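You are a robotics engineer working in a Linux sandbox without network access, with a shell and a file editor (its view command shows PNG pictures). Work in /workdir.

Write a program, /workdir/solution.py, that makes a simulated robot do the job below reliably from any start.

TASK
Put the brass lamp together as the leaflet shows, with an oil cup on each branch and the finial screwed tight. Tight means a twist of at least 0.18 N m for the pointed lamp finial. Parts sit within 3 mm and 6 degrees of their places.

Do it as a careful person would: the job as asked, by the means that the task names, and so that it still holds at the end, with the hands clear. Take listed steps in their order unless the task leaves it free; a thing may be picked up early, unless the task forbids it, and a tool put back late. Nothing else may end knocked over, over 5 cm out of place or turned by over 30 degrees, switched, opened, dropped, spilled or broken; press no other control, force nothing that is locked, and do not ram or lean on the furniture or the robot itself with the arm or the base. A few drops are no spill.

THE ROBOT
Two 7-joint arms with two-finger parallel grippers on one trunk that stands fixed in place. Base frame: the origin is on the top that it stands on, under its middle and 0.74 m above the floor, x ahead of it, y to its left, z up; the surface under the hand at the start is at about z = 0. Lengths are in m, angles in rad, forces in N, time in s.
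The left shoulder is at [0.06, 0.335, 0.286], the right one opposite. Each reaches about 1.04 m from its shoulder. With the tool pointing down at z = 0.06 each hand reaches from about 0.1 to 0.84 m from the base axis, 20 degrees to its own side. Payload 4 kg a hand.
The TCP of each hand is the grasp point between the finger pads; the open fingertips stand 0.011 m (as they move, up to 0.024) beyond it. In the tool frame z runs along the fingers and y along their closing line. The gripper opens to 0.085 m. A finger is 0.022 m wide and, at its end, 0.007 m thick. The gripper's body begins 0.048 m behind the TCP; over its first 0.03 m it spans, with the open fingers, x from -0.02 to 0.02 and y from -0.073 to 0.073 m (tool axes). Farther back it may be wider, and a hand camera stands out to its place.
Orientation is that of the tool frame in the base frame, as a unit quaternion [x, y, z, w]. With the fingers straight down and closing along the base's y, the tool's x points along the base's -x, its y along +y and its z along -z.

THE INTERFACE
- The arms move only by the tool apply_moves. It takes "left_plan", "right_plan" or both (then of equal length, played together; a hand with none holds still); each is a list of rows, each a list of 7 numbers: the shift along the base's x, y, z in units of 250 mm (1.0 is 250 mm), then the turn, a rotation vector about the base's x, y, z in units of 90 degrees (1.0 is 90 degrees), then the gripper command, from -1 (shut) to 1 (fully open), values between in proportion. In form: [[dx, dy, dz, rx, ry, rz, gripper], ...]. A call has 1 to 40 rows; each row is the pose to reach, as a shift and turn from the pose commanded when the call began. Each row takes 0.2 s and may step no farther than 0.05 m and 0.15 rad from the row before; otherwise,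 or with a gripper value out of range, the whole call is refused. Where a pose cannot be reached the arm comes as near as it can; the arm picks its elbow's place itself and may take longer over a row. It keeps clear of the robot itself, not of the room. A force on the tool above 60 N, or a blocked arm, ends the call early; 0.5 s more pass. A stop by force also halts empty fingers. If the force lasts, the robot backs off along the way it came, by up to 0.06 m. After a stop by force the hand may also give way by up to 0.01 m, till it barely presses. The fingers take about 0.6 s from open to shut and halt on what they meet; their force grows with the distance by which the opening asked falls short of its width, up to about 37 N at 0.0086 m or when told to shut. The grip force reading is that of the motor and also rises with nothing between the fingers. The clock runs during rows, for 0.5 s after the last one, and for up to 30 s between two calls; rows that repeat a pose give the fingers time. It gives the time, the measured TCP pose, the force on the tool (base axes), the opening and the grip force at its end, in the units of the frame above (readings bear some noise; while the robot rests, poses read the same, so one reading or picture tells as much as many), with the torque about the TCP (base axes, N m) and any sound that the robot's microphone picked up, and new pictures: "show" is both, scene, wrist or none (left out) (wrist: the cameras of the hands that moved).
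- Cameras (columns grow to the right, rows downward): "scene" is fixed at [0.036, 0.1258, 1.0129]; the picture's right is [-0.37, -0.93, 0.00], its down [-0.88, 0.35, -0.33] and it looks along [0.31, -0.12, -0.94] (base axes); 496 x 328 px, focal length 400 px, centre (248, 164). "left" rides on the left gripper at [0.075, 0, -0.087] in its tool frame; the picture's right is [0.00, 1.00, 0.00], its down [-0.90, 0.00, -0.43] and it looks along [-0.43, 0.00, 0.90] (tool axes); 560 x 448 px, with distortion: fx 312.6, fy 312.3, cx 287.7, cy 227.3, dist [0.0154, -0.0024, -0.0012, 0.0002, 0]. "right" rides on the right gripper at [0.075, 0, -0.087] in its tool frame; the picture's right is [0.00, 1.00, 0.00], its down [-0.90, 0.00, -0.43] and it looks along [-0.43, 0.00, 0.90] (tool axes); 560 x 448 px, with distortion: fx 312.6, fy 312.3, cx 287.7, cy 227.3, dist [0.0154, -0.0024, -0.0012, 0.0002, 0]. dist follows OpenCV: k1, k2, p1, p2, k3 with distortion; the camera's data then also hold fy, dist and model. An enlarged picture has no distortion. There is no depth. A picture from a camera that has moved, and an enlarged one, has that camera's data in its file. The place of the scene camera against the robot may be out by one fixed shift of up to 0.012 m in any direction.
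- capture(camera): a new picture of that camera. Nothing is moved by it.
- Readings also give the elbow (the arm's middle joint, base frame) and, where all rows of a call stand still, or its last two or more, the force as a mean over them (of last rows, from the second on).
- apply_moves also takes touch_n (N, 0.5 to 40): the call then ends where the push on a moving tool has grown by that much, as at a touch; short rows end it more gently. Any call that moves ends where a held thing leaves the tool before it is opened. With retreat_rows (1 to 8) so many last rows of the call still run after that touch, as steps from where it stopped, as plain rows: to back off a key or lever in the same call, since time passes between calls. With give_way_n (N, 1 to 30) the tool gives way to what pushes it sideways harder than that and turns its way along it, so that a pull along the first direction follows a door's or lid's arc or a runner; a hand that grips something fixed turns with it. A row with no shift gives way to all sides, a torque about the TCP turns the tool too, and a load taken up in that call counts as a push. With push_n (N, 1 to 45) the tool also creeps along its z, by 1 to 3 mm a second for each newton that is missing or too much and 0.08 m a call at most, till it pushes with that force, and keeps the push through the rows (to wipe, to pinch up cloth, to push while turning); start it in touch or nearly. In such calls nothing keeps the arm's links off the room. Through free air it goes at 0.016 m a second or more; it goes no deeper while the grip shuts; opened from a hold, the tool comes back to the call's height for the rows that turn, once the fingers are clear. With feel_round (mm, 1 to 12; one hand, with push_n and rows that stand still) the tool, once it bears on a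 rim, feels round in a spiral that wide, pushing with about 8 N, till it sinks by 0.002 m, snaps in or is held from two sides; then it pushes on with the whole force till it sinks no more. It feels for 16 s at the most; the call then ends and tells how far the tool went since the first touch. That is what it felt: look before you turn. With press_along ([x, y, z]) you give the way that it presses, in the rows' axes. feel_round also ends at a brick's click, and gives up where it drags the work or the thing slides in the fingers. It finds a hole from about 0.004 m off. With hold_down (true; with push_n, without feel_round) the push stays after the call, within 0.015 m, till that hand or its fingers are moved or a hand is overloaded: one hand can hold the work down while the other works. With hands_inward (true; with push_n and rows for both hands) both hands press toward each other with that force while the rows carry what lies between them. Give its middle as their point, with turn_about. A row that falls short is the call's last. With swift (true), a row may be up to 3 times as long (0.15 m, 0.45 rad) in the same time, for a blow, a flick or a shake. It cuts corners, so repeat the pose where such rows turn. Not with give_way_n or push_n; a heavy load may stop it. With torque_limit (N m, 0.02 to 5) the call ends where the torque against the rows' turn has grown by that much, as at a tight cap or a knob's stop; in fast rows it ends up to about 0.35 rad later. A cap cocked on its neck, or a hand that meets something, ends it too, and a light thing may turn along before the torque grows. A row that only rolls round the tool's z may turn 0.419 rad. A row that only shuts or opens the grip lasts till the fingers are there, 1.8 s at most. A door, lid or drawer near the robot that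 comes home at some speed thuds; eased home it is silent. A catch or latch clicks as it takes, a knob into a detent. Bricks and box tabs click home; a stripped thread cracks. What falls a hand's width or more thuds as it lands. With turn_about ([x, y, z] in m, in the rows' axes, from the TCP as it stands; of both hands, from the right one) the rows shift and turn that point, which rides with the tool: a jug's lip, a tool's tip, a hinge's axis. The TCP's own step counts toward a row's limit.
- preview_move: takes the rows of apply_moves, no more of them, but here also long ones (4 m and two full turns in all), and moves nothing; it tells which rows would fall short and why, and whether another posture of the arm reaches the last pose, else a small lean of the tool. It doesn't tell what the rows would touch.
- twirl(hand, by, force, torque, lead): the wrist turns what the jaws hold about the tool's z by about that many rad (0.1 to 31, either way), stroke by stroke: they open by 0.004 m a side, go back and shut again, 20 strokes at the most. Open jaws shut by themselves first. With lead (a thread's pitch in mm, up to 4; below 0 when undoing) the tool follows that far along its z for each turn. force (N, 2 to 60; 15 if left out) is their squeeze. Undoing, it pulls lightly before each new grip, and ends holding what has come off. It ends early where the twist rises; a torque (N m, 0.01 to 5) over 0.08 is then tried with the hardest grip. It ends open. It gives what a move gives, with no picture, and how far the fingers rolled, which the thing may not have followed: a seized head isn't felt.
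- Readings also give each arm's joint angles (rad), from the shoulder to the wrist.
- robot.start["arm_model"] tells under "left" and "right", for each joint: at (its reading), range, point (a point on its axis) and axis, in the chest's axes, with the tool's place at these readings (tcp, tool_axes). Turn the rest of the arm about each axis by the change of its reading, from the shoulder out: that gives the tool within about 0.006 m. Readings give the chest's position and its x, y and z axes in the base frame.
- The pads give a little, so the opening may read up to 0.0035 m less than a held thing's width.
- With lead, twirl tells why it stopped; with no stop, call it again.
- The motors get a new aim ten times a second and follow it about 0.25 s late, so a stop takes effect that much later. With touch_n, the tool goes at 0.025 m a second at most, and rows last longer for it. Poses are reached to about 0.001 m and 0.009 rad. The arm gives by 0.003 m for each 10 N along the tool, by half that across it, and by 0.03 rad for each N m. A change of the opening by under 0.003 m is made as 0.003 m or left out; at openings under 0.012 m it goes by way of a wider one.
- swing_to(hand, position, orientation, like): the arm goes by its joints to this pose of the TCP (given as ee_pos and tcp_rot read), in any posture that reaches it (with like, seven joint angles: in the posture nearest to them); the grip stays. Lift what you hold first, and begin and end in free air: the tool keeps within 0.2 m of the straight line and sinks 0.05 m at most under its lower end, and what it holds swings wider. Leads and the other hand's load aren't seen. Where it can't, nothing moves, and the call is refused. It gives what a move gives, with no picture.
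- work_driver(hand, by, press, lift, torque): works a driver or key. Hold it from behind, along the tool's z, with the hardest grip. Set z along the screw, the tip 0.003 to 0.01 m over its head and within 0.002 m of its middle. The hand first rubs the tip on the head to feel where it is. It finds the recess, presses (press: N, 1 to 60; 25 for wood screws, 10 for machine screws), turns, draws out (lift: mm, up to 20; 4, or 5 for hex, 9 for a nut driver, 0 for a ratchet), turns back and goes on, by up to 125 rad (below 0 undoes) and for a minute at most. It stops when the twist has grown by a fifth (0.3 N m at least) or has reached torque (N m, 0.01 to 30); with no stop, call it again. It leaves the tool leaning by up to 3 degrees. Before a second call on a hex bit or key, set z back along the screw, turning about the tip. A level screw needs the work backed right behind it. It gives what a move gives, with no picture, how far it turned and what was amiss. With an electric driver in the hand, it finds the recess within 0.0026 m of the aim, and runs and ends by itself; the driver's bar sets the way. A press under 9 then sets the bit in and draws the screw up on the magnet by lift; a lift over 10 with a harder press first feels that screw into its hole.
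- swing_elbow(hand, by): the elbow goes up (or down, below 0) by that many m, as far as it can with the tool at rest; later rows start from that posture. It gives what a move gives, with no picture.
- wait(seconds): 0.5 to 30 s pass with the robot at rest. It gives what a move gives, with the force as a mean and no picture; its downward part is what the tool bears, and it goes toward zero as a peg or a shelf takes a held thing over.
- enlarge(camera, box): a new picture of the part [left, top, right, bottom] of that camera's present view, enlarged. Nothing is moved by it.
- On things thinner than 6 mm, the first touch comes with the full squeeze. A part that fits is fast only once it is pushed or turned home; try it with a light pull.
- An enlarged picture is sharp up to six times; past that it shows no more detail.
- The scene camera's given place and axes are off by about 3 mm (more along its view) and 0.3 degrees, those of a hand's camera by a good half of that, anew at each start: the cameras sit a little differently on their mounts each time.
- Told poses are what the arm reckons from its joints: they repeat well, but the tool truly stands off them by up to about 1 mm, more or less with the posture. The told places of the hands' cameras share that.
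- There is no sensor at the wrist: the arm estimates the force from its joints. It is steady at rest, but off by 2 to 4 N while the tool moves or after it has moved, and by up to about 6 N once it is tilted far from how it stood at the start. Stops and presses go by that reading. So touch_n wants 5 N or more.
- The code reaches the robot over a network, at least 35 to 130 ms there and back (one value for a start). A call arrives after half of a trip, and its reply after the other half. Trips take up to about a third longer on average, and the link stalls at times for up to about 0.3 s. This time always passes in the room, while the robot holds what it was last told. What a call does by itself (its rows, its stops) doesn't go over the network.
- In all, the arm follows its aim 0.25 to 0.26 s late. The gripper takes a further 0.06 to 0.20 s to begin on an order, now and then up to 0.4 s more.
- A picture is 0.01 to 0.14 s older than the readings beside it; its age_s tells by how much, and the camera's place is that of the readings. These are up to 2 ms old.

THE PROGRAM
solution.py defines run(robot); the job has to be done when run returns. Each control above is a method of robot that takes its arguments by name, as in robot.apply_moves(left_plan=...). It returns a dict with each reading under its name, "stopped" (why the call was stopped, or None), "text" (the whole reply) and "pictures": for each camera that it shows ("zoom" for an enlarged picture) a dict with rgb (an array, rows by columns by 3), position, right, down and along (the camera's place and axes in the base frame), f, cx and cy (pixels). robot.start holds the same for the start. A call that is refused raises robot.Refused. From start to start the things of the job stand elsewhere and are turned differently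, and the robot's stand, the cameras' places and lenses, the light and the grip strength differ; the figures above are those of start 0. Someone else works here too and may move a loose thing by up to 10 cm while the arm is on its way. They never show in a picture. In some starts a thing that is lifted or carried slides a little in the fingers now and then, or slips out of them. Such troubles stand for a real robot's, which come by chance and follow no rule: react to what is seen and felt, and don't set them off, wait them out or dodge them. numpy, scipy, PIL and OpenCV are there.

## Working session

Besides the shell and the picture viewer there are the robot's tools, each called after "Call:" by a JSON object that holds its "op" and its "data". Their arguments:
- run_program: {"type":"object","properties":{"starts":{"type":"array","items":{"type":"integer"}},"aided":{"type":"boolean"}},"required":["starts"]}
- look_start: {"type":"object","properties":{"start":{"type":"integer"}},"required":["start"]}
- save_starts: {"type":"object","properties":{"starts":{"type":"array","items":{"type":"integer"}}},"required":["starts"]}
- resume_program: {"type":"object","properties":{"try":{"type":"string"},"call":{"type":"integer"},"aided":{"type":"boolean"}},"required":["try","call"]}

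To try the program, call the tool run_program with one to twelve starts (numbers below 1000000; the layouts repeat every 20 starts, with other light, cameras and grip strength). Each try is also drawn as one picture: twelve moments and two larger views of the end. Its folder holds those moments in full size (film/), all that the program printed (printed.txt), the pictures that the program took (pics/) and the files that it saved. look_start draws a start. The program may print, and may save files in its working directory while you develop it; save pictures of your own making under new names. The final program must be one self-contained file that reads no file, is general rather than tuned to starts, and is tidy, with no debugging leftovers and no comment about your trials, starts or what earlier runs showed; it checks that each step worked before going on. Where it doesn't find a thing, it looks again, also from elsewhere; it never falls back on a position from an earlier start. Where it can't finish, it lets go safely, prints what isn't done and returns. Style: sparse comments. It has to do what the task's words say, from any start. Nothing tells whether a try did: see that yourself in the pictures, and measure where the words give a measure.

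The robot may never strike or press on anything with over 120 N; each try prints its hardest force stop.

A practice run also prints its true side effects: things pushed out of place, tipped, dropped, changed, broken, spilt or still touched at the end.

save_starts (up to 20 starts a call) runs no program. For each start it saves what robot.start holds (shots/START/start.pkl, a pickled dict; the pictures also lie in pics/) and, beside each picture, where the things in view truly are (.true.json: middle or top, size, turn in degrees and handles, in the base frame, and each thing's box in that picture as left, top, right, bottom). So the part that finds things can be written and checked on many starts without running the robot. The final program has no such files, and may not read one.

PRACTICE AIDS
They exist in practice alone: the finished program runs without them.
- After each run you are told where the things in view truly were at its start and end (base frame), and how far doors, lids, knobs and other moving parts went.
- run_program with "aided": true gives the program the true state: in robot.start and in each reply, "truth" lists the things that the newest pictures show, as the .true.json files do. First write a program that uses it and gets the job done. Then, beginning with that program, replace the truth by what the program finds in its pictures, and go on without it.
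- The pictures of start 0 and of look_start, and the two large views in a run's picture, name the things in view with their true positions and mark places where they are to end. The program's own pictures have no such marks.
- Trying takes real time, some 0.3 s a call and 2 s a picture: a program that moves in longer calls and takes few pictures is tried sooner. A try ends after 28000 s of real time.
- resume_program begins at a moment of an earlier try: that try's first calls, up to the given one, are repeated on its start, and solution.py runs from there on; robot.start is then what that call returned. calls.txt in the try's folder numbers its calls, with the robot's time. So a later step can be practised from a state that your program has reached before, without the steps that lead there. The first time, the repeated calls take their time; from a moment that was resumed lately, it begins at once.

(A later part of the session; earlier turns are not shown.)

```bash
cd /workdir && cat src/c_vision.py src/d_arm.py
```

```text
# ---------------------------------------------------------------- pictures

LIMB = 0.05
BALL = 1.1 * LIMB * unit(np.random.default_rng(0).normal(size=(120, 3)))


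class View:
    """An undistorted picture. `hiding` holds the grippers as (shape, pose), `balls` the rest of the robot."""

    def __init__(self, picture, camera, hiding=(), balls=()):
        self.camera, self.hiding, self.balls, self.rgb = camera, list(hiding), balls, picture["rgb"]
        self.f, self.centre = picture["f"], np.array([picture["cx"], picture["cy"]]) - 0.5
        self.size = np.array(self.rgb.shape[1::-1])
        self.cache = {}

    def project(self, points):
        p = carry(inverse(self.camera), points)
        return p[..., :2] / np.maximum(p[..., 2:], 0.005) * self.f + self.centre, p[..., 2]

    def ray(self, pixel):
        return unit(self.camera[:3, :3] @ np.r_[(pixel - self.centre) / self.f, 1])

    def inside(self, pixels, border=0):
        return ((pixels >= border) & (pixels <= self.size - 1 - border)).all(-1)

    def brass(self):
        """0 to 1 for each pixel: yellow beyond the wood's brown, or a glint next to that."""
        if "brass" not in self.cache:
            rgb = cv2.GaussianBlur(self.rgb.astype(np.float32), (0, 0), 0.9)
            r, g, b = np.log(rgb + 8).transpose(2, 0, 1)
            value = np.clip((1.9 * g - 0.9 * r - b - 0.15) / 0.3, 0, 1)
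            glint = (rgb[..., 0] > 235) & (rgb[..., 1] > 215)
            labels, count = ndimage.label(glint)
            touching = np.bincount(labels[ndimage.binary_dilation(value > 0.5, iterations=2)], minlength=count + 1)
            value[glint & (touching[labels] > 0)] = 1
            self.cache["brass"] = value
        return self.cache["brass"]

    def slopes(self, kind, blur):
        image = self.brass()[..., None] if kind == "brass" else np.sqrt(self.rgb / np.float32(255))
        image = cv2.GaussianBlur(image, (0, 0), blur)
        return [cv2.Sobel(image, -1, *d, ksize=3) * np.float32(blur / 3.2) for d in ((1, 0), (0, 1))]

    def cover(self, things):
        mask = np.zeros(self.size[::-1], np.uint8)
        for shape, pose in things:
            for corners in (self.triangles(shape, pose)[0] * 16).astype(np.int32):
                cv2.fillConvexPoly(mask, corners, 1, shift=4)
        return mask > 0

    def range(self):
        """For each pixel, how far the view is free of the robot itself."""
        if "range" not in self.cache:
            free = np.full(self.size[::-1], 9, np.float32)
            for centre in sorted(self.balls, key=lambda c: -np.linalg.norm(c - self.camera[:3, 3])):
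                pixels, depth = self.project(centre + BALL)
                if depth.min() > 0.01:
                    cv2.fillConvexPoly(free, cv2.convexHull(pixels.astype(np.int32)), float(depth.mean()))
            self.cache["range"] = free, np.where(ndimage.binary_dilation(self.cover(self.hiding), iterations=4), 0, free)
        return self.cache["range"]

    def values(self, image, points, grippers=True):
        """The image at these points of the room, and whether each is in sight."""
        pixels, depth = self.project(points)
        column, row = np.clip(np.round(pixels), 0, self.size - 1).astype(int).T
        return image[row, column], self.inside(pixels, 3) & (depth < self.range()[grippers][row, column])

    def triangles(self, shape, pose):
        pixels, depth = self.project(carry(pose, shape.points))
        faces = shape.faces[shape.facing(carry(inverse(pose), self.camera[:3, 3]))]
        faces = faces[(depth[faces] > 0.01).all(1)]
        return pixels[faces], depth[faces]

    def hidden(self, points, things, slack=1.2 * MM):
        pixels, depth = self.project(points)
        hidden = np.zeros(len(points), bool)
        for shape, pose in things:
            corners, far = self.triangles(shape, pose)
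            low, high = corners.min(1), corners.max(1)
            near = ((high > pixels.min(0)) & (low < pixels.max(0))).all(1)
            corners, far, low, high = corners[near], far[near], low[near], high[near]
            i, t = np.nonzero((pixels[:, :1] >= low[:, 0]) & (pixels[:, :1] <= high[:, 0])
                              & (pixels[:, 1:] >= low[:, 1]) & (pixels[:, 1:] <= high[:, 1]))
            d = corners[t] - pixels[i, None]
            e, g = np.roll(d, -1, 1), np.roll(d, -2, 1)
            share = e[..., 0] * g[..., 1] - e[..., 1] * g[..., 0]
            share /= share.sum(1, keepdims=True) + 1e-12
            behind = (share / far[t]).sum(1) * (depth[i] - slack) > 1
            hidden[i[behind & (share > 1e-4).all(1)]] = True
        return hidden

    def outline(self, shape, pose, around, count=300):
        """Visible points on contours and creases, with the outward normal in the picture."""
        front = shape.facing(carry(inverse(pose), self.camera[:3, 3]))[shape.sides]
        contour = front[:, 0] != front[:, 1]
        chosen = contour | (shape.sharp & front.all(1))
        ends = shape.points[shape.edges[chosen]]
        pixels = self.project(carry(pose, ends))[0]
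        length = np.linalg.norm(pixels[:, 1] - pixels[:, 0], axis=1) * self.inside(pixels, -self.size[0]).all(1)
        total = np.cumsum(length)
        marks = (np.arange(2 * count) + 0.5) * total[-1] / (2 * count)
        i = np.searchsorted(total, marks)
        part = ((total[i] - marks) / np.maximum(length[i], 1e-9))[:, None]
        local = ends[i, 0] * part + ends[i, 1] * (1 - part)
        points = carry(pose, local)
        at = self.project(points)[0]
        normal = unit(pixels[i, 1] - pixels[i, 0])[:, ::-1] * [1, -1]
        out = self.project(carry(pose, local + shape.normals[shape.sides[chosen][i]].sum(1) * 1e-4))[0] - at
        normal *= np.where((out * normal).sum(1) < 0, -1, 1)[:, None]
        seen = self.values(self.rgb, points, False)[1] & ~self.hidden(points, [(shape, pose), *around, *self.hiding])
        return local[seen], normal[seen], contour[chosen][i][seen]

    def edges_near(self, at, normal, reach, kind):
        """The strongest edges along each normal: offsets in pixels and confidences."""
        step = max(reach / 12, 0.75)
        offsets = np.arange(-14, 15) * step
        grid = (at[:, None] + offsets[:, None] * normal[:, None]).astype(np.float32)
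        gx, gy = (cv2.remap(g, grid, None, cv2.INTER_LINEAR, borderMode=cv2.BORDER_REPLICATE).reshape(*grid.shape[:2], -1)
                  for g in self.slopes(kind, 2 ** (round(2 * np.log2(max(step, 1))) / 2)))
        nx, ny = normal.T[:, :, None, None]
        across, along = gx * nx + gy * ny, np.linalg.norm(gy * nx - gx * ny, axis=2)
        power = -0.4 * across[..., 0] if kind == "brass" else np.linalg.norm(across, axis=2)
        a, b, c = power[:, :-2], power[:, 1:-1], power[:, 2:]
        sure = np.maximum(b - (0.4 if kind == "brass" else 1.5) * along[:, 1:-1] - 0.015, 0) * ((b > a) & (b >= c))
        where = offsets[1:-1] + step * np.clip(0.5 * (a - c) / np.minimum(a - 2 * b + c, -1e-9), -0.5, 0.5)
        best = np.argsort(-sure, axis=1)[:, :4]
        sure = np.take_along_axis(sure, best, 1)
        return np.take_along_axis(where, best, 1), sure / (sure + 0.08)


WIDE = (("brass", 10), ("brass", 6), ("brass", 3), ("colour", 2.5), ("colour", 1.5), ("colour", 1))
NEAR = (("colour", 3), ("colour", 2), ("colour", 1.2), ("colour", 0.8))


def spread(xyz, tilt, yaw):
    """Standard deviations of a pose in its own axes, from mm and degrees."""
    return np.r_[np.broadcast_to(xyz, 3) * MM, np.broadcast_to(tilt, 2) * DEG, yaw * DEG]


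def measure(view, shape, pose, kind, reach, around):
    """Edges near the model's outline, in m at the model, and how a change of pose moves that outline."""
    local, normal, contour = view.outline(shape, pose, around)
    if kind == "brass":
        local, normal = local[contour], normal[contour]
    if len(local) < 8:
        return None
    at, depth = view.project(carry(pose, local))
    scale = depth / view.f
    offsets, sure = view.edges_near(at, normal, reach / scale.mean(), kind)
    pull = np.c_[normal, -(normal * (at - view.centre)).sum(1) / view.f] @ view.camera[:3, :3].T
    own = pull @ pose[:3, :3]
    return offsets * scale[:, None], sure, np.c_[own, np.cross(local, own)], pull


def settle(offsets, sure, slope, start, sigma, reach):
    """Robust Gauss-Newton step; `start` is the present departure from the prior with spread sigma."""
    step = np.zeros(len(sigma))
    for width in reach * np.array([0.6, 0.5, 0.4, 0.3, 0.25, 0.2, 0.2]):
        like = sure * np.exp(-0.5 * ((offsets - (slope @ step)[:, None]) / width) ** 2)
        like /= like.sum(1, keepdims=True) + 0.15
        weight = 0.1 / width ** 2
        normal = weight * slope.T @ (slope * like.sum(1)[:, None]) + np.diag(sigma ** -2.0)
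        step = np.linalg.solve(normal, weight * slope.T @ (like * offsets).sum(1) - start / sigma ** 2)
    return step


def fit(views, shape, guess, sigma, stages=WIDE, around=(), start=None, drift=0.003):
    """Fits the shape's edges to the views, each of which may be off by `drift` times its distance.

    Returns the pose and the share of its outline that is borne out.
    """
    pose, score = guess if start is None else start, 0.0
    slack = drift * np.array([np.linalg.norm(view.camera[:3, 3] - carry(pose, shape.middle)) for view in views]) + 1e-6
    sigma, shifts = np.r_[sigma, np.repeat(slack, 3)], np.zeros((len(views), 3))
    for kind, reach in stages:
        found = [(measure(view, shape, moved(pose, shifts[k]), kind, reach * MM, around), k) for k, view in enumerate(views)]
        found = [(*m[:2], np.c_[m[2], np.kron(np.eye(len(views))[k], m[3])]) for m, k in found if m]
        if not found:
            return pose, 0.0
        offsets, sure, slope = map(np.vstack, zip(*found))
        step = settle(offsets, sure, slope, np.r_[difference(guess, pose), shifts.ravel()], sigma, reach * MM)
        pose, shifts = nudged(pose, step[:6]), shifts + step[6:].reshape(-1, 3)
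        miss = (offsets - (slope @ step)[:, None]) / max(0.35 * reach * MM, 0.4 * MM)
        score = (np.minimum(2 * sure, 1) * np.exp(-0.5 * miss ** 2)).max(1).mean()
    return pose, score


def sample(image, pixels):
    grid = pixels.reshape(-1, pixels.shape[-2], 2).astype(np.float32)
    values = cv2.remap(image, grid, None, cv2.INTER_LINEAR, borderMode=cv2.BORDER_REPLICATE)
    return values.reshape(pixels.shape[:-1] + image.shape[2:])


def search(views, shape, turns, centre, count):
    """The poses, of those turns, that bring the shape best inside the brass near centre."""
    marks = shape.landmarks(50)
    arms = carry(turns, marks - marks.mean(0))
    centres, fields = np.tile(centre, (len(turns), 1)), []
    for view in views:
        far = ndimage.distance_transform_edt(view.brass() < 0.5).astype(np.float32)
        far = cv2.GaussianBlur(far, (0, 0), 2)
        fields.append(np.dstack([far, *np.gradient(far)[::-1]]))
    for damping in (12, 6, 3, 2, 2, 2):
        normal, push, cost = damping * np.eye(3), 0, 0
        for view, field in zip(views, fields):
            pixels, depth = view.project(arms + centres[:, None])
            values = sample(field, pixels) * view.inside(pixels)[..., None]
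            far = values[..., 0] * depth / view.f
            slope = values[..., 1:] @ view.camera[:3, :2].T
            normal = normal + np.swapaxes(slope, 1, 2) @ slope
            push = push + (slope * far[..., None]).sum(1)
            cost = cost + np.minimum(far, 0.006).mean(1)
        centres = centres - np.linalg.solve(normal, push[..., None])[..., 0]
    poses = moved(turns @ shift(*-marks.mean(0)), centres)
    chosen = []
    for i in np.argsort(cost)[:200]:
        if len(chosen) < count and all(np.linalg.norm(difference(p, poses[i])[3:]) > 0.45 for p in chosen):
            chosen.append(poses[i])
    return chosen


def likeness(views, shape, pose, around=()):
    """How well the shape's silhouette matches the brass: 1 when it is full of it and none lies around."""
    total = []
    for view in views:
        depth = view.project(pose[None, :3, 3])[1][0]
        cover, free = view.cover([(shape, pose)]), view.range()[1] > depth
        ring = ~cover & (cv2.distanceTransform((~cover).astype(np.uint8), cv2.DIST_L2, 3) < 0.004 * view.f / depth)
        ring &= free & ~view.cover([thing for thing in around if "tray" not in thing.name])
        if (cover & free).sum() > 50 and ring.any():
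            total.append(view.brass()[cover & free].mean() - view.brass()[ring].mean())
    return np.mean(total) if total else 0.0
# ---------------------------------------------------------------- the arms

SHOULDER = {"left": np.array([0.06, 0.335, 0.286]), "right": np.array([0.06, -0.335, 0.286])}
SENSE = {"left": np.array([-1, 1, 1, 1, 1, 1, 1]), "right": np.array([1, 1, -1, 1, -1, 1, -1])}
UPPER, FORE, WRIST = 0.4208, 0.3143, 0.3095
LIMIT = np.array([3.054, 2.199, 3.054, 2.531, 3.054, 2.042, 3.054])
PARKED = np.array([-1.1, 0.2, 0, 1.4, 0, 1.54, 0])
SWIVELS = np.linspace(-1.0, 1.0, 11)
LENS = shift(0.075, 0, -0.0875) @ spin(Y, -25.5 * DEG) @ spin(Z, np.pi / 2)
WIDEST = 0.085
POSTS = np.array([[x, y, z] for x, y, top in [(0, 0, 1), *SHOULDER.values()] for z in np.arange(0.02, top + 0.03, 0.03)])


def zyz(M):
    return np.stack([np.arctan2(M[..., 1, 2], M[..., 0, 2]), np.arccos(np.clip(M[..., 2, 2], -1, 1)),
                     np.arctan2(M[..., 2, 1], -M[..., 2, 0])], -1)


def flipped(angles):
    """The other three angles that give the same turn."""
    return (angles * [1, -1, 1] + [0, np.pi, 0]) % (2 * np.pi) - np.pi


def postures(hand, tools):
    """Joint angles [..., posture, joint] for each swivel of the elbow."""
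    axes = tools[..., None, :3, :3]
    reach = tools[..., None, :3, 3] - WRIST * axes[..., 2] - SHOULDER[hand]
    far = np.linalg.norm(reach, axis=-1, keepdims=True)
    u = reach / far
    up = unit(Z - u * u[..., 2:])
    out = up * np.cos(SWIVELS)[:, None] + np.cross(u, up) * np.sin(SWIVELS)[:, None]
    rise = np.arccos(np.clip((far ** 2 + UPPER ** 2 - FORE ** 2) / (2 * far * UPPER), -1, 1))
    bend = np.arccos(np.clip((far ** 2 - UPPER ** 2 - FORE ** 2) / (2 * UPPER * FORE), -1, 1))
    z, y = u * np.cos(rise) + out * np.sin(rise), np.cross(out, u)
    upper = np.stack([np.cross(y, z), y, z], -1)
    wrist = zyz(np.swapaxes(upper @ spin(Y, bend[..., 0])[..., :3, :3], -1, -2) @ (axes * [-1, -1, 1]))
    shoulder = zyz(upper)
    twisted = np.abs(shoulder[..., ::2]).sum(-1, keepdims=True) > np.pi
    shoulder = np.where(twisted, flipped(shoulder), shoulder)
    return np.concatenate([shoulder, np.broadcast_to(bend, twisted.shape), wrist], -1) * SENSE[hand]


def skeleton(hand, q):
    """Elbow, wrist and tool pose at these joint angles."""
    t = q * SENSE[hand]
    elbow = shift(*SHOULDER[hand]) @ spin(Z, t[..., 0]) @ spin(Y, t[..., 1]) @ spin(Z, t[..., 2]) @ shift(z=UPPER)
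    wrist = elbow @ spin(Y, t[..., 3]) @ shift(z=FORE)
    tool = wrist @ spin(Z, t[..., 4]) @ spin(Y, t[..., 5]) @ spin(Z, t[..., 6] + np.pi) @ shift(z=WRIST)
    return elbow[..., :3, 3], wrist[..., :3, 3], tool


def strain(q):
    """Cost of a posture: it grows near joint limits, singular bends and the trunk, and is infinite beyond."""
    room = np.concatenate([LIMIT - np.abs(q), 1.8 - q[..., :1], q[..., 3:4] - 0.35, q[..., 5:6] - 0.12], -1)
    cost = (np.maximum(1 - room / 0.4, 0) ** 2).sum(-1) + 0.3 * np.maximum(q[..., 1] - 1.2, 0)
    cost += 0.08 * (q[..., 0] ** 2 + q[..., 2] ** 2) + 0.02 * q[..., 4] ** 2
    return np.where(room.min(-1) > 0.06, cost, np.inf)


def path_postures(hand, paths):
    """For tool paths [..., step, 4, 4]: joint angles [..., step, posture, joint] and cost [..., posture]."""
    q = postures(hand, paths)
    cost = strain(q).max(-2) + 0.25 * np.abs(SWIVELS)
    jump = np.abs(np.diff(q, axis=-3)).max(-3, initial=0)
    return q, np.where(jump[..., 3:].max(-1) < 1.2, cost + 0.3 * jump[..., :3].max(-1), np.inf)


def arm_balls(hand, q):
    """Centres of balls of about 5 cm radius that fill the arm, from the shoulder to the gripper."""
    elbow, wrist, tool = skeleton(hand, q)
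    joints = [np.broadcast_to(SHOULDER[hand], elbow.shape), elbow, wrist, carry(tool, -0.17 * Z[None])[..., 0, :]]
    return np.stack([a + (b - a) * s for a, b, n in zip(joints, joints[1:], (9, 7, 4))
                     for s in np.arange(1, n + 1) / n], -2)


def fingertip(gap):
    """How far the fingertips stand beyond the TCP."""
    return np.sqrt(0.05715 ** 2 - (gap / 2 - 0.0053) ** 2) - 0.0327


def gripper_boxes(gap):
    """Boxes (x0, x1, y0, y1, z0, z1) in the tool frame; the first four are the fingers."""
    g, tip = gap / 2 / MM, fingertip(gap) / MM
    sided = [(11, g, g + 6.5, tip - 38, tip), (8.5, g + 6, g + 12.5, tip - 45, tip - 6.5),
             (15, g, g + 32, tip - 56, tip - 39), (20, 0.4 * g, 50 + 0.6 * g, -50, tip - 56)]
    boxes = [(-x, x, *sorted((s * y0, s * y1)), z0, z1) for x, y0, y1, z0, z1 in sided for s in (1, -1)]
    return MM * np.array(boxes + [(-20, 20, -63 - g / 4, 63 + g / 4, -97, -48), (-38, 38, -38, 38, -150, -96),
                                  (-56, -30, -17, 17, -120, -80), (36, 101, -17, 17, -126, -82),
                                  (-45, 82, -50, 50, -180, -142)])


@functools.lru_cache(maxsize=200)
def gripper_shape(gap):
    return Shape(*(box(*b) for b in gripper_boxes(gap)[:9] / MM), spacing=50)


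def pad_shape(gap):
    """The finger pads of the open gripper, in the axes of its camera."""
    line = np.array([(x, z if z > 0 else -26.6) for x, z in rounded(11, 10.85, 4.8)[[*range(10), 10, 19]]])
    pieces = []
    for side, layer in itertools.product((1, -1), ((0, 1.55), (1.55, 6.58))):
        near, far = sorted(side * (gap / 2 / MM + y) for y in layer)
        points, faces = loft([np.c_[line[:, 0] * size, np.full(len(line), y), line[:, 1] * size]
                              for size, y in ((0, far), (1, far), (1, near), (0, near))])
        pieces.append((carry(inverse(LENS), points * MM) / MM, faces))
    return Shape(*pieces)


@functools.lru_cache(maxsize=200)
def gripper_cloud(gap, spacing):
    clouds = []
    for b in gripper_boxes(gap):
        ticks = [np.linspace(a, c, int((c - a) / spacing) + 2) for a, c in b.reshape(3, 2)]
        grid = np.stack(np.meshgrid(*ticks), -1).reshape(-1, 3)
        clouds.append(grid[((grid == b[::2]) | (grid == b[1::2])).any(1)])
    return np.vstack(clouds)


def gripper_room(tools, gap, cloud):
    """The gripper's least distance from the cloud over these tool poses, up to 15 mm."""
    solid = gripper_boxes(gap)
    solid = np.r_[solid[:2] + np.array([0, 0, 0, 0, 0, -2.5]) * MM, solid[:2] + np.array([2.5, -2.5, 0, 0, 0, 0]) * MM, solid[2:]]
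    low, high, room = solid[:, ::2], solid[:, 1::2], 0.015
    for back in inverse(np.reshape(tools, (-1, 4, 4))):
        local = carry(back, cloud)
        local = local[((local > low.min(0) - room) & (local < high.max(0) + room)).all(1)]
        for a, b in zip(low, high):
            out = np.maximum(a - local, local - b)
            out = out[out.max(1, initial=-1) < room]
            room = (np.linalg.norm(np.maximum(out, 0), axis=1) + np.minimum(out.max(1), 0)).min(initial=room)
        if room < 0:
            break
    return room


def gripper_height(tools, gap):
    """Height of the gripper's lowest point, with the fingertips' round corners."""
    solid = gripper_boxes(gap)
    solid[:2] += np.array([1, -1, 0, 0, 0, -1]) * 0.004
    low = carry(tools, (solid[:, ::2] + solid[:, 1::2]) / 2)[..., 2]
    low -= np.abs(tools[..., 2, :3]) @ (solid[:, 1::2] - solid[:, ::2]).T / 2
    low[..., :2] -= 0.004 * np.hypot(tools[..., 2, 0], tools[..., 2, 2])[..., None]
    return low.min(-1)


def between(A, B, share):
    """Poses on the straight way from A to B."""
    step = np.multiply.outer(share, difference(A, B))
    T = A @ turn(step[..., 3:])
    return moved(T, step[..., :3] @ A[:3, :3].T)


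class Robot:
    """The robot's controls in terms of tool poses."""

    def __init__(self, link):
        self.link, self.reading = link, link.start
        self.opening = {h: min(self.gap(h), WIDEST) for h in HANDS}
        self.mount = {h: LENS for h in HANDS}
        self.lens = link.start["pictures"]
        self.aim = {h: self.tool(h) for h in HANDS}   # best guess of the pose last commanded

    def tool(self, hand):
        T = shift(*self.reading[hand + "_ee_pos"])
        T[:3, :3] = Rotation.from_quat(self.reading[hand + "_tcp_rot"]).as_matrix()
        return T

    def joints(self, hand):
        return np.array(self.reading[hand + "_joint angles"])

    def gap(self, hand):
        return self.reading[hand + "_finger_gap"]

    def force(self, hand):
        return np.array(self.reading[hand + "_ft_force"])

    def call(self, control, **arguments):
        try:
            self.reading = getattr(self.link, control)(**arguments)
        except self.link.Refused as refusal:
            raise Setback(f"{control} was refused: {refusal}") from None
        if "hand" in arguments:
            self.aim[arguments["hand"]] = self.tool(arguments["hand"])
        return self.reading["stopped"]

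    def move(self, hand, *goals, opening=None, stride=0.04, rest=0, **options):
        """Goes straight through the goals. Returns why the call was stopped, or None."""
        if opening is not None:
            self.opening[hand] = min(opening, WIDEST)
        last, poses = self.aim[hand], []
        for goal in goals or [last]:
            step = difference(last, goal)
            count = int(max(np.linalg.norm(step[:3]) / stride, np.linalg.norm(step[3:]) / 0.13)) + 1
            poses += list(between(last, goal, np.arange(1, count + 1) / count))
            last = goal
        poses += [last] * rest
        while poses:
            start, batch, poses = self.aim[hand], poses[:20], poses[20:]
            rows = [[*((T[:3, 3] - start[:3, 3]) / 0.25),
                     *(Rotation.from_matrix(T[:3, :3] @ start[:3, :3].T).as_rotvec() / (np.pi / 2)),
                     2 * self.opening[hand] / WIDEST - 1] for T in batch]
            stopped = self.call("apply_moves", **{hand + "_plan": np.array(rows).tolist()}, **options)
            astray = stopped or apart(batch[-1], self.tool(hand))[0] > 0.004
            self.aim[hand] = between(batch[-1], self.tool(hand), 1.0 if astray else 0.5 * bool(goals))
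            if stopped:
                return stopped
        return None

    def go(self, hand, *goals, **options):
        stopped = self.move(hand, *goals, **options)
        trace("miss", difference(goals[-1], self.tool(hand)) * [1e3, 1e3, 1e3, 57, 57, 57])
        if stopped or (apart(self.tool(hand), goals[-1]) > (0.004, 0.04)).any():
            raise Setback(f"the {hand} hand fell short of its goal ({stopped})")

    def hit(self, hand, goal):
        """Goes to the goal as exactly as the arm can."""
        for _ in range(4):
            self.go(hand, goal, rest=1)
            if apart(self.tool(hand), goal)[0] < 0.4 * MM:
                break

    def grip(self, hand, opening):
        self.move(hand, opening=opening, rest=2)
        return self.gap(hand)

    def swing(self, hand, q):
        """Goes to these joint angles in pieces short enough to stay on the straight way there."""
        start = self.joints(hand)
        way = np.linspace(start, q, int(np.abs(q - start).max() / 0.8) + 2)
        for before, piece in zip(way, way[1:]):
            poses = skeleton(hand, np.linspace(before, piece, 5)[1:])[2]
            try:
                stopped = self.call("swing_to", hand=hand, position=poses[-1, :3, 3].tolist(), like=piece.tolist(),
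                                    orientation=Rotation.from_matrix(poses[-1, :3, :3]).as_quat().tolist())
            except Setback:
                stopped = self.go(hand, *poses, stride=0.025)
            if stopped:
                raise Setback(f"the {hand} arm was stopped on its way ({stopped})")

    def enlarge(self, hand, frame=None):
        frame = (0, 0, *self.lens[hand]["rgb"].shape[1::-1]) if frame is None else frame
        picture = self.link.enlarge(camera=hand, box=[int(v) for v in frame])["pictures"]["zoom"]
        near = [h for h in HANDS if np.linalg.norm(self.tool(h)[:3, 3] - self.tool(hand)[:3, 3]) < 0.45]
        balls = np.vstack([POSTS, arm_balls(hand, self.joints(hand))[:-4], arm_balls(OTHER[hand], self.joints(OTHER[hand]))])
        return View(picture, self.tool(hand) @ self.mount[hand],
                    [(gripper_shape(round(self.gap(h), 4)), self.tool(h)) for h in near], balls)

    def look(self, hand, points, margin=0.008):
        """An enlarged picture of the points."""
        p, lens = carry(inverse(self.tool(hand) @ self.mount[hand]), points), self.lens[hand]
        size = np.array(lens["rgb"].shape[1::-1])
        pixels = p[:, :2] / np.maximum(p[:, 2:], 0.01) * lens["f"] + [lens["cx"], lens["cy"]]
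        pad = margin * lens["f"] / max(p[:, 2].mean(), 0.05)
        low, high = np.clip([pixels.min(0) - pad, pixels.max(0) + pad], 0, size)
        half = size / 2 * np.clip(((high - low) / size).max(), 1 / 6, 1)
        centre = np.clip((low + high) / 2, half, size - half)
        return self.enlarge(hand, [*(centre - half), *(centre + half)])

    def calibrate(self, hand):
        """Finds how the camera sits on its mount from the edges of its own open finger pads."""
        corners = np.array([[11, 42, 11], [-11, 42, 11], [11, 49, -27], [-11, 42, -15]]) * MM
        views = [self.look(hand, carry(self.tool(hand), corners * [1, side, 1]), 0.004) for side in (1, -1)]
        for view in views:
            view.camera, view.hiding, view.balls = np.eye(4), [], []
        pads, stages = pad_shape(self.gap(hand)), [("colour", reach) for reach in (3, 2, 1.2, 0.8, 0.5, 0.3)]
        pose, score = max((fit(views, pads, np.eye(4), spread([1.5, 1.5, 3], 0.2, 0.2), stages, start=shift(x, y, z), drift=0)
                           for x, y, z in MM * np.array(list(itertools.product([-1.5, 1.5], [-1.5, 1.5], [-3, 0, 3])))),
                          key=lambda result: result[1])
        log("calibrate", hand, score, difference(np.eye(4), inverse(pose)) * 1000)
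        if score < 0.45:
            raise Setback(f"the {hand} camera does not see its fingers")
        self.mount[hand] = LENS @ inverse(pose)
```

```bash
cd /workdir && cat src/e_scene.py src/f_plan.py
```

```text
# ---------------------------------------------------------------- finding things

HEADROOM = 0.27   # nothing on the table stands higher
ASIDE = 0.66      # farther to the side, the table is not searched
CELL = 0.004
GROUND = np.stack(np.meshgrid(np.arange(-0.04, 0.62, CELL), np.arange(-0.8, 0.8, CELL), [0], indexing="ij"), -1)[:, :, 0]


def ground_map(views, images, height):
    """Mean over the views of each cell at that height, and how many views see the cell."""
    values, seen = zip(*(view.values(image, GROUND.reshape(-1, 3) + height * Z) for view, image in zip(views, images)))
    seen = seen & ~np.isnan(values)
    count = seen.sum(0).reshape(GROUND.shape[:2])
    return np.where(seen, values, 0).sum(0).reshape(count.shape) / np.maximum(count, 1), count


def blueness(view):
    return np.log((view.rgb[..., 2] + 8.0) / (view.rgb[..., 0] + 8.0))


def showing(views, point, count):
    """The views that show the point best."""
    around = point + 0.025 * np.r_[np.eye(3), -np.eye(3)]
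    rated = [(view.values(view.rgb, around)[1].mean() ** 3 * view.f / np.linalg.norm(point - view.camera[:3, 3]) ** 2,
              view) for view in views]
    rated.sort(key=lambda pair: -pair[0])
    return [view for rate, view in rated[:count] if rate > 0.1 * rated[0][0]]


def find_trays(views):
    blue = ground_map(views, [np.clip(blueness(view) * 3 + 0.3, -1, 1) for view in views], 0.01)[0].astype(np.float32)
    ticks = np.arange(-55, 56) * CELL
    trays = []
    for name in ("parts tray", "branch tray"):
        best, half = (-np.inf, None), SHAPES[name].points.max(0)
        for yaw in np.arange(0, 360, 4) * DEG:
            x, y, _ = carry(spin(Z, -yaw), np.stack(np.meshgrid(ticks, ticks, 0, indexing="ij"), -1)[:, :, 0]).transpose(2, 0, 1)
            beyond = np.maximum(np.abs(x) - half[0], np.abs(y) - half[1])
            rack = (np.abs(x - 0.031) < 0.015) & (np.abs(y) < 0.122) & (name == "branch tray")
            pattern = np.where(rack | (beyond > 0), -1, 1) * (beyond < 0.02)
            match = cv2.filter2D(blue, -1, pattern.astype(np.float32), borderType=cv2.BORDER_CONSTANT)
            if match.max() > best[0]:
                best = match.max(), shift(*GROUND.reshape(-1, 3)[match.argmax()]) @ spin(Z, yaw)
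        pose, score = fit(showing(views, best[1][:3, 3], 5), SHAPES[name], best[1], spread([5, 5, 0.1], 0.05, 3),
                          [("colour", reach) for reach in (12, 8, 5, 4)])
        if score > 0.25:
            trays.append(Thing(name, pose))
            blue[cKDTree(trays[-1].cloud()).query(GROUND, distance_upper_bound=0.015)[0] < 1] = -1
    return trays


def find_leaflet(views, foot):
    """Points on the leaflet, which leans back from the pale edge that runs behind the foot."""
    pale = ground_map(views, [blueness(view) > -0.33 for view in views], 0.003)[0] > 0.7
    blue = ground_map(views, [blueness(view) > 0.2 for view in views], 0.003)[0] > 0.3
    pale &= ~ndimage.binary_dilation(blue, iterations=3) & (GROUND[..., 0] > foot[0] + 0.07)
    pale = ndimage.binary_opening(pale, np.ones((2, 15)))
    edge = GROUND[pale.argmax(0), np.arange(pale.shape[1])]
    edge = edge[pale.any(0) & (edge[:, 0] > foot[0] + 0.085)]
    if len(edge) < 50:
        edge = np.array([[foot[0] + 0.13, y, 0] for y in foot[1] + np.arange(-0.3, 0.3, CELL)])
    return (edge[::2, None] + np.outer(np.arange(0, 0.27, 0.008), [np.tan(35 * DEG), 0, 1])).reshape(-1, 3)


def guesses(views, name, centre, fallen):
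    """(name, pose, spread) from which to fit a part near centre."""
    shape, found = SHAPES[name], []
    if name != "branch" and not fallen:
        found = [(shift(*centre[:2], TRAY_FLOOR / 2) @ spin(Z, yaw * DEG), spread([6, 6, 2], 0.7, 10))
                 for yaw in (range(0, 72, 12) if name == "hub" else [0])]
    if name in ("cup", "bowl") and fallen:
        found = [(shift(*centre[:2], TRAY_FLOOR / 2 + 2 * shape.middle[2]) @ spin(X, np.pi), spread([6, 6, 2], 2, 10))]
    if (name in ("branch", "finial")) != fallen:
        turns = {"branch": BRANCH_TURNS, "finial": LYING_TURNS}.get(name, FALLEN_TURNS)
        found += [(pose, spread(6, 10, 10)) for pose in search(views, shape, turns, centre, 6 if name == "branch" else 3)]
    return [(name, *guess) for guess in found]


def recognise(views, candidates, around):
    """The part, from these guesses, that best explains the brass in the views, and its score."""
    trials = []
    for name, guess, sigma in candidates:
        pose, score = fit(views, SHAPES[name], guess, sigma, WIDE[:3], around)
        trials.append((score * likeness(views, SHAPES[name], pose, around), name, guess, sigma, pose))
    trials.sort(key=lambda trial: -trial[0])
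    best = None, 0.0
    for rough, name, guess, sigma, pose in trials[:8]:
        if rough > 0.5 * trials[0][0]:
            pose, score = fit(views, SHAPES[name], guess, sigma, WIDE[2:], around, pose)
            score *= likeness(views, SHAPES[name], pose, around) * (-0.004 < carry(pose, SHAPES[name].points)[:, 2].min() < 0.04)
            if score > best[1]:
                best = Thing(name, pose), score
    return best


def brass_cells(views, apart_from=()):
    """For each cell of the ground: whether all views agree on brass above it, and at what height."""
    heights = np.arange(0.006, 0.06, 0.006)
    images = [np.where(ndimage.binary_dilation(view.cover(apart_from), iterations=2), np.nan, view.brass()) for view in views]
    layers = [ground_map(views, images, height) for height in heights]
    agreed = np.array([np.maximum(mean - 0.6, 0) * (count >= 2) for mean, count in layers])
    return agreed.any(0), np.tensordot(heights, agreed, 1) / np.maximum(agreed.sum(0), 1e-9)


def find_lamp(views, parts):
    """The lamp as built so far, wherever its foot now stands."""
    thickness = ndimage.distance_transform_edt(ndimage.binary_closing(brass_cells(views)[0], iterations=2)) * CELL
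    before, centres = parts[0].pose, []
    while thickness.max() > 0.04:
        centres.append(GROUND.reshape(-1, 3)[thickness.argmax()])
        thickness[np.linalg.norm(GROUND - centres[-1], axis=2) < 0.06] = 0
    shape, best = joined(parts, before), (0.25, None)
    for centre in centres + [before[:3, 3]] * (len(parts) > 1):
        near = showing(views, centre + 0.03 * Z, 4)
        foot = fit(near, SHAPES["foot"], shift(*centre[:2]), spread([8, 8, 0.3], 0.2, 1), COARSE, drift=0.001)[0]
        yaws = spin(Z, heading(before) + np.arange(0, 360 if len(parts) > 3 else 1, 8) * DEG)
        poses = shift(*foot[:3, 3]) @ yaws
        guess = poses[np.argmax([likeness(near, shape, pose) + 0.03 * (k == 0) for k, pose in enumerate(poses)])]
        pose, score = fit(near, shape, guess, spread([3, 3, 0.3], 0.2, 4), COARSE[1:])
        log("find lamp", centre, score, likeness(near, shape, pose), difference(before, pose) * [1e3, 1e3, 1e3, 57, 57, 57])
        best = max(best, (score * likeness(near, shape, pose), pose), key=lambda pair: pair[0])
    if best[1] is None:
        raise Setback("the lamp's foot is not to be seen")
    return [Thing(part.name, best[1] @ inverse(before) @ part.pose) for part in parts]


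def stood(thing):
    """Turns the model of a part that is alike at both ends so that its z does not point down."""
    if thing.name in ("thick stem", "slim stem", "hub") and thing.pose[2, 2] < 0:
        thing.pose = thing.pose @ shift(z=2 * thing.shape.middle[2]) @ spin(X, np.pi)
    return thing


def find_clumps(views, lamp, wall):
    """Points on each patch of brass beside the lamp, the largest first."""
    cells, height = brass_cells(views, lamp)
    taken = cKDTree(np.r_[wall, lamp[0].cloud()][:, :2])
    cells[cells] = (taken.query(GROUND[cells][:, :2])[0] > 0.006) & (np.abs(GROUND[cells][:, 1]) < ASIDE + 0.04)
    labels, count = ndimage.label(ndimage.binary_dilation(cells))
    clumps = [(GROUND + height[..., None] * Z)[cells & (labels == k + 1)] for k in range(count)]
    return sorted((clump for clump in clumps if 8 <= len(clump) < 700), key=len, reverse=True)


def touches(clump, thing):
    return cKDTree(thing.cloud()[:, :2]).query(clump[:, :2])[0] < 0.01


def name_clump(views, clump, names, around, earlier):
    """The part that best explains the clump, and its score. What lay there earlier is tried first."""
    def attempts():
        yield [(thing.name, thing.pose, spread(4, 4, 4)) for thing in earlier if touches(clump, thing).mean() > 0.3]
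        along = (clump - clump.mean(0)) @ np.linalg.svd(clump - clump.mean(0), full_matrices=False)[2][:2].T
        halves = [clump[side * along[:, k] >= 0] for k in (0, 1) for side in (1, -1) if len(clump) > 90]
        for piece, fallen in [(clump, False), (clump, True), *((half, False) for half in halves)]:
            yield [guess for name in names for guess in guesses(views, name, piece.mean(0), fallen)]

    best = None, 0.0
    for candidates in attempts():
        best = max(best, recognise(views, candidates, around), key=lambda pair: pair[1])
        if best[1] > SURE:
            break
    log("clump", len(clump), clump.mean(0), best[0] and best[0].name, best[1])
    return best


def name_clumps(clumps, zooms, names, known, earlier):
    """The parts in the clumps, each of which is shown by some views; the surest first."""
    found = []
    for clump, views in zip(clumps, zooms):
        for attempt in range(4):
            for thing, _ in found:
                clump = clump[~touches(clump, thing)]
            if len(clump) < (20 if attempt else 8) or not views:
                break
            around = [thing for thing in known + [thing for thing, _ in found]
                      if np.linalg.norm(thing.middle() - clump.mean(0)) < thing.shape.radius + 0.1]
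            thing, score = name_clump(views, clump, names, around, earlier)
            if score < DOUBTFUL or any(np.linalg.norm(thing.middle() - other.middle()) < 0.005 for other, _ in found):
                break
            found.append((thing, score))
            if not touches(clump, thing).any():
                break
    return [stood(thing) for thing, _ in sorted(found, key=lambda pair: -pair[1])]


SURE, DOUBTFUL = 0.5, 0.22
COARSE = (("brass", 9), ("brass", 5), ("colour", 4), ("colour", 2.5))

# ---------------------------------------------------------------- grasps and ways


LEVERS = np.array([1, 1.2, 0.8, 1, 0.6, 0.6, 0.2])   # how far each joint moves the hand, roughly
LOWEST = np.where([0, 0, 0, 1, 0, 1, 0], 0.3, 0.1 - LIMIT)

Grasp = collections.namedtuple("Grasp", "tool width cost fits")
Plan = collections.namedtuple("Plan", "cost hand path joints opening choice")


def pinches(name, point, closing, width, depths, cost, fits=(), asides=(0,)):
    """Grasps across `point` from all round the closing line. Those whose lean is within `fits` can fit the part."""
    grasps, own = [], SHAPES[name].cloud
    for sign in (1, -1) if name == "branch" else (1,):
        y = sign * unit(np.array(closing, float))
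        z = unit(-Z + y * y[2]) if abs(y[2]) < 0.5 else Y
        base = shift(*np.array(point) * MM)
        base[:3, :3] = np.c_[np.cross(y, z), y, z]
        for angle, depth, aside in itertools.product(range(-180, 180, 10), depths, asides):
            tool = base @ spin(Y, angle * DEG) @ shift(aside * MM, 0, depth * MM - fingertip(width * MM))
            if gripper_room(tool, (width + 3) * MM, own) > 0:
                grasps.append(Grasp(tool, width * MM, cost + 0.1 * (depths[0] - depth),
                                    bool(fits) and fits[0] <= angle * sign <= fits[1]))
    return grasps


@functools.lru_cache(maxsize=None)
def grasps_for(name):
    table = {
        "thick stem": [((0, 0, 54), Y, 32, [10], 0, (-50, 50)), ((0, 0, 28), Y, 39.6, [10], 0.5, (-60, 60))],
        "hub": [((0, 0, 15.5), Y, 58, [7, 5], 0, (-50, 50)), ((0, 0, 10), Y, 58, [7], 0.5)],
        "branch": [((6, 0, 7), Y, 9.4, [4.5, 3], 0, (-30, 30)), ((0, 0, -9.5), X, 10, [5, 2], 0.3, (), (-5.5, 5.5)),
                   ((0, 0, -9.5), X, 10, [0.7], 1.3, (), (-4, 4)),
                   *(((66, y, 17.3), X, 6, [4.8], 1 + 0.1 * abs(y), (), (-6.2, 6.2)) for y in (-3, 0, 3)),
                   ((61.5, 0, 3.5), (0.26, 0, 1), 35.5, [8, 5], 2)],
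        "cup": [((0, 0, 26), Y, 41, [10], 0, (-50, 50)), ((0, 0, 1), Y, 22.4, [6], 0.5), ((0, 0, 22), Y, 40.8, [4.3], 0.8)],
        "slim stem": [((0, 0, 48), Y, 24, [10], 0, (-50, 50)), ((0, 0, 25), Y, 24.4, [8], 0.2, (-60, 60))],
        "bowl": [((0, 0, 19), Y, 59.2, [8], 0, (-50, 50)), ((0, 0, 16), Y, 18, [6], 0.6, (-10, 10)),
                 ((0, 0, 14), Y, 58.5, [4.3], 0.8)],
        "finial": [((0, 0, 25), Y, 28.5, [9, 6], 0, (0, 0)), ((0, 0, 25), Y, 28.5, [3.5], 1.5), ((0, 0, 5), Y, 21, [7], 0.3)],
    }
    return [grasp for entry in table[name] for grasp in pinches(name, *entry)]


def rough_grasps(thing):
    """Any pinches from above in which the pads meet the part about face to face."""
    grasps, cloud = [], thing.cloud()
    for yaw, tilt, point in itertools.product(range(0, 180, 15), (0, 30, -30), carry(thing.pose, thing.shape.landmarks(40))):
        tips = moved(pointing(yaw * DEG, tilt * DEG), point)
        local = carry(inverse(tips), cloud)
        for depth, span in itertools.product((0, 0.004), (0.014, 0.04)):
            x, y, z = local[(np.abs(local[:, :2]) < (0.011, span)).all(1) & (local[:, 2] < depth)].T
            inner = (np.abs(x) < 0.008) & (z < depth - 0.003)
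            sides = [np.c_[x, z][inner & (side * y > (side * y).max(initial=-1) - MM)] for side in (1, -1)]
            if all(map(len, sides)) and np.ptp(y) > 0.005:
                width, skew = np.ptp(y), cKDTree(sides[0]).query(sides[1])[0].min()
                tool = inverse(thing.pose) @ tips @ shift(0, y.min() + width / 2, depth - fingertip(width))
                cost = 5 * skew / width + 30 * np.linalg.norm(carry(inverse(tool), thing.shape.middle)[:2])
                grasps += [Grasp(tool @ spin(Z, half), width, cost, False) for half in (0, np.pi) if skew < 0.3 * width]
    return grasps


def symmetries(name, step=15):
    return np.eye(4)[None] if name == "branch" else spin(Z, np.arange(0, 360, step) * DEG)


def openings(width):
    return [min(width + spare, WIDEST) for spare in (0.014, 0.007)]


def tilt_cost(tools):
    return 0.4 * (np.pi - lean(tools)) ** 2


def squeeze(room, least=1 * MM, ample=6 * MM):
    """Cost of having so little room."""
    return np.where(room < least, np.inf, 2 * np.maximum((ample - room) / (ample - least), 0) ** 2)


def level(vectors):
    return unit(vectors * [1, 1, 0])


def pick_paths(tools, straight):
    """Two poses to look from, then the way in: along the fingers if `straight`, else from above."""
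    x, y, z = np.moveaxis(tools[..., :3, :3], -1, 0)
    back = -z if straight else unit(Z - y * y[..., 2:])
    side = level(y + 1e-3 * x)
    side = side * np.where(side[..., 1:2] * tools[..., 1:2, 3] > 0, -1, 1)
    high = np.maximum(-0.09 * z, [-1, -1, 0.08])
    offsets = [high + 0.03 * Z + 0.05 * side, high, *(far * back for far in (0.045, 0.025, 0.012, 0.005, 0))]
    return np.stack([moved(tools, offset) for offset in offsets], -3)


def place_paths(tools, rise, ahead=0.05):
    """Two poses from which the camera sees what is below, at that height, then straight down."""
    back = np.maximum(-0.16 * tools[..., 2:3, 0] - 0.05, -ahead) * level(tools[..., :3, 0])
    side = 0.04 * level(tools[..., :3, 1])
    offsets = [rise * Z + back + side, rise * Z + back - side, *(rise * share * Z for share in (1, 0.7, 0.4, 0.15, 0))]
    return np.stack([moved(tools, offset) for offset in offsets], -3)


def takers(name, tool, width, step, least):
    """(cost, index, grasp) for the fitting grasps that leave room for another gripper, which holds the part at `tool`."""
    giver = np.vstack([carry(tool, gripper_cloud(round(gap, 3), 0.007)) for gap in (width, width + 0.01)])
    giver = giver[np.linalg.norm(giver, axis=1) < 0.2]
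    found = []
    for (index, grasp), turned in itertools.product(enumerate(grasps_for(name)), symmetries(name, step)):
        taker = turned @ grasp.tool
        if grasp.fits and taker[:3, 2] @ tool[:3, 2] < 0.7:
            ways = [taker, taker @ shift(z=-0.02), moved(taker, 0.02 * tool[:3, 2])]
            cost = grasp.cost + squeeze(gripper_room(ways, openings(grasp.width)[0], giver), least, 12 * MM)
            if np.isfinite(cost):
                found.append((float(cost), index, grasp._replace(tool=taker)))
    return found


@functools.lru_cache(maxsize=None)
def takers_after(name, index):
    return takers(name, *grasps_for(name)[index][:2], 45, 3.5 * MM)


class Space:
    """What one arm has to keep clear of: a cloud, the ground, the wall at x = depth and balls of the robot itself."""

    def __init__(self, hand, cloud, ground, depth, balls=POSTS):
        self.hand, self.cloud, self.ground, self.depth, self.balls = hand, cloud, ground, depth, balls
        self.tree, self.robot = cKDTree(cloud), cKDTree(balls)

    def beside(self, q, gripper):
        """This space with the other arm in it, at joint angles q and with these points on its gripper."""
        return Space(self.hand, np.r_[self.cloud, gripper], self.ground, self.depth,
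                     np.r_[self.balls, arm_balls(OTHER[self.hand], q)])

    def room(self, points, enough):
        """The least room round these points. Unseen things may lean on the wall or lie far to the side."""
        x, y, z = np.moveaxis(points, -1, 0)
        return np.min([z - self.ground, self.depth - x - 0.7 * np.maximum(HEADROOM - z, 0),
                       np.maximum(ASIDE - np.abs(y), z - HEADROOM),
                       self.tree.query(points, distance_upper_bound=enough)[0],
                       self.robot.query(points, distance_upper_bound=enough + LIMB)[0] - LIMB], axis=(0, -1))

    def arm_room(self, q):
        return self.room(arm_balls(self.hand, q)[..., 3:, :], 0.06 + LIMB) - LIMB

    def hand_room(self, tools, points):
        return self.room(carry(tools, points), 0.05)

    def choose(self, paths, costs, widths, near=None, limit=np.inf, own=None):
        """The cheapest of the tool paths [option, step] that the arm can follow, or None.

        `widths` lists the openings that each option allows; `own(option)` gives points on the part itself.
        """
        best = None
        if not len(paths):
            return None
        q, table = path_postures(self.hand, paths[:, sorted({*range(min(3, paths.shape[1])), paths.shape[1] - 1})])
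        table = table + np.reshape(costs, (-1, 1))
        if near is not None:
            table = table + 0.1 * np.abs(q[:, 0] - near).max(-1)
        for i in np.argsort(table.min(1)):
            if not table[i].min() < limit:
                break
            cloud = self.cloud[self.tree.query_ball_point(paths[i, -1, :3, 3], 0.25)]
            for more, opening in enumerate(widths[i]):
                extra = 0.3 * more + squeeze(gripper_room(paths[i, ::-1], opening, cloud))
                if table[i].min() + extra >= limit or gripper_height(paths[i], opening).min() < self.ground:
                    continue
                if own:
                    extra = extra + 0.3 * squeeze(gripper_room(paths[i, 3:], opening, own(i)), 0, 2.5 * MM)
                posts = carry(paths[i], gripper_cloud(round(opening, 3), 0.02))
                extra = extra + squeeze(self.robot.query(posts, distance_upper_bound=0.1)[0].min() - LIMB, 0.004, 0.02)
                usable = np.nonzero(table[i] + extra < limit)[0]
                if len(usable):
                    total = table[i, usable] + extra + squeeze(self.arm_room(q[i][:, usable]).min(0), 0.015, 0.05)
                    if total.min() < limit:
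                        limit = total.min()
                        best = Plan(limit, self.hand, paths[i], q[i, :, usable[total.argmin()]], opening, i)
                if extra < 0.3:
                    break
        return best

    def route(self, start, goal, points):
        """Joint angles by which the arm gets to the goal with `points` (tool frame) clear all the way."""
        def room(q):
            return np.minimum(self.arm_room(q), self.hand_room(skeleton(self.hand, q)[2], points))

        ends = np.minimum(room(np.array([start, goal])) - 0.004, 0.035)

        def needed(q):
            return np.minimum(0.035, (ends + 0.08 * np.abs(q[:, None] - [start, goal]).max(2)).min(1))

        def clear(a, b):
            q = np.linspace(a, b, int(np.abs(b - a).max() / 0.05) + 2)
            return all((room(q[k::4]) >= needed(q[k::4])).all() for k in range(min(4, len(q))))

        def nearest(ways, q):
            return ways[np.linalg.norm((np.array([way[-1] for way in ways]) - q) * LEVERS, axis=1).argmin()]

        def shortened(way):
            k = next(k for k in range(len(way) - 1, 0, -1) if k == 1 or clear(way[0], way[k]))
            return [way[k]] + (shortened(way[k:]) if k < len(way) - 1 else [])

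        if clear(start, goal):
            return [goal]
        trees = [[start]], [[goal]]
        for k in range(1500):
            target = start + DICE.uniform() * (goal - start) + DICE.normal(0, min(0.3 + k / 400, 1), 7)
            target = np.clip(target, LOWEST, LIMIT - 0.1)
            way = nearest(trees[k % 2], target)
            q = way[-1] + (target - way[-1]) * min(DICE.uniform(0.1, 0.8) / np.abs(target - way[-1]).max(), 1)
            if clear(way[-1], q):
                trees[k % 2].append(way + [q])
                there, back = (nearest(tree, q) for tree in trees)
                if clear(there[-1], back[-1]):
                    return shortened(there + back[::-1])
        raise Setback(f"the {self.hand} arm finds no free way")
```

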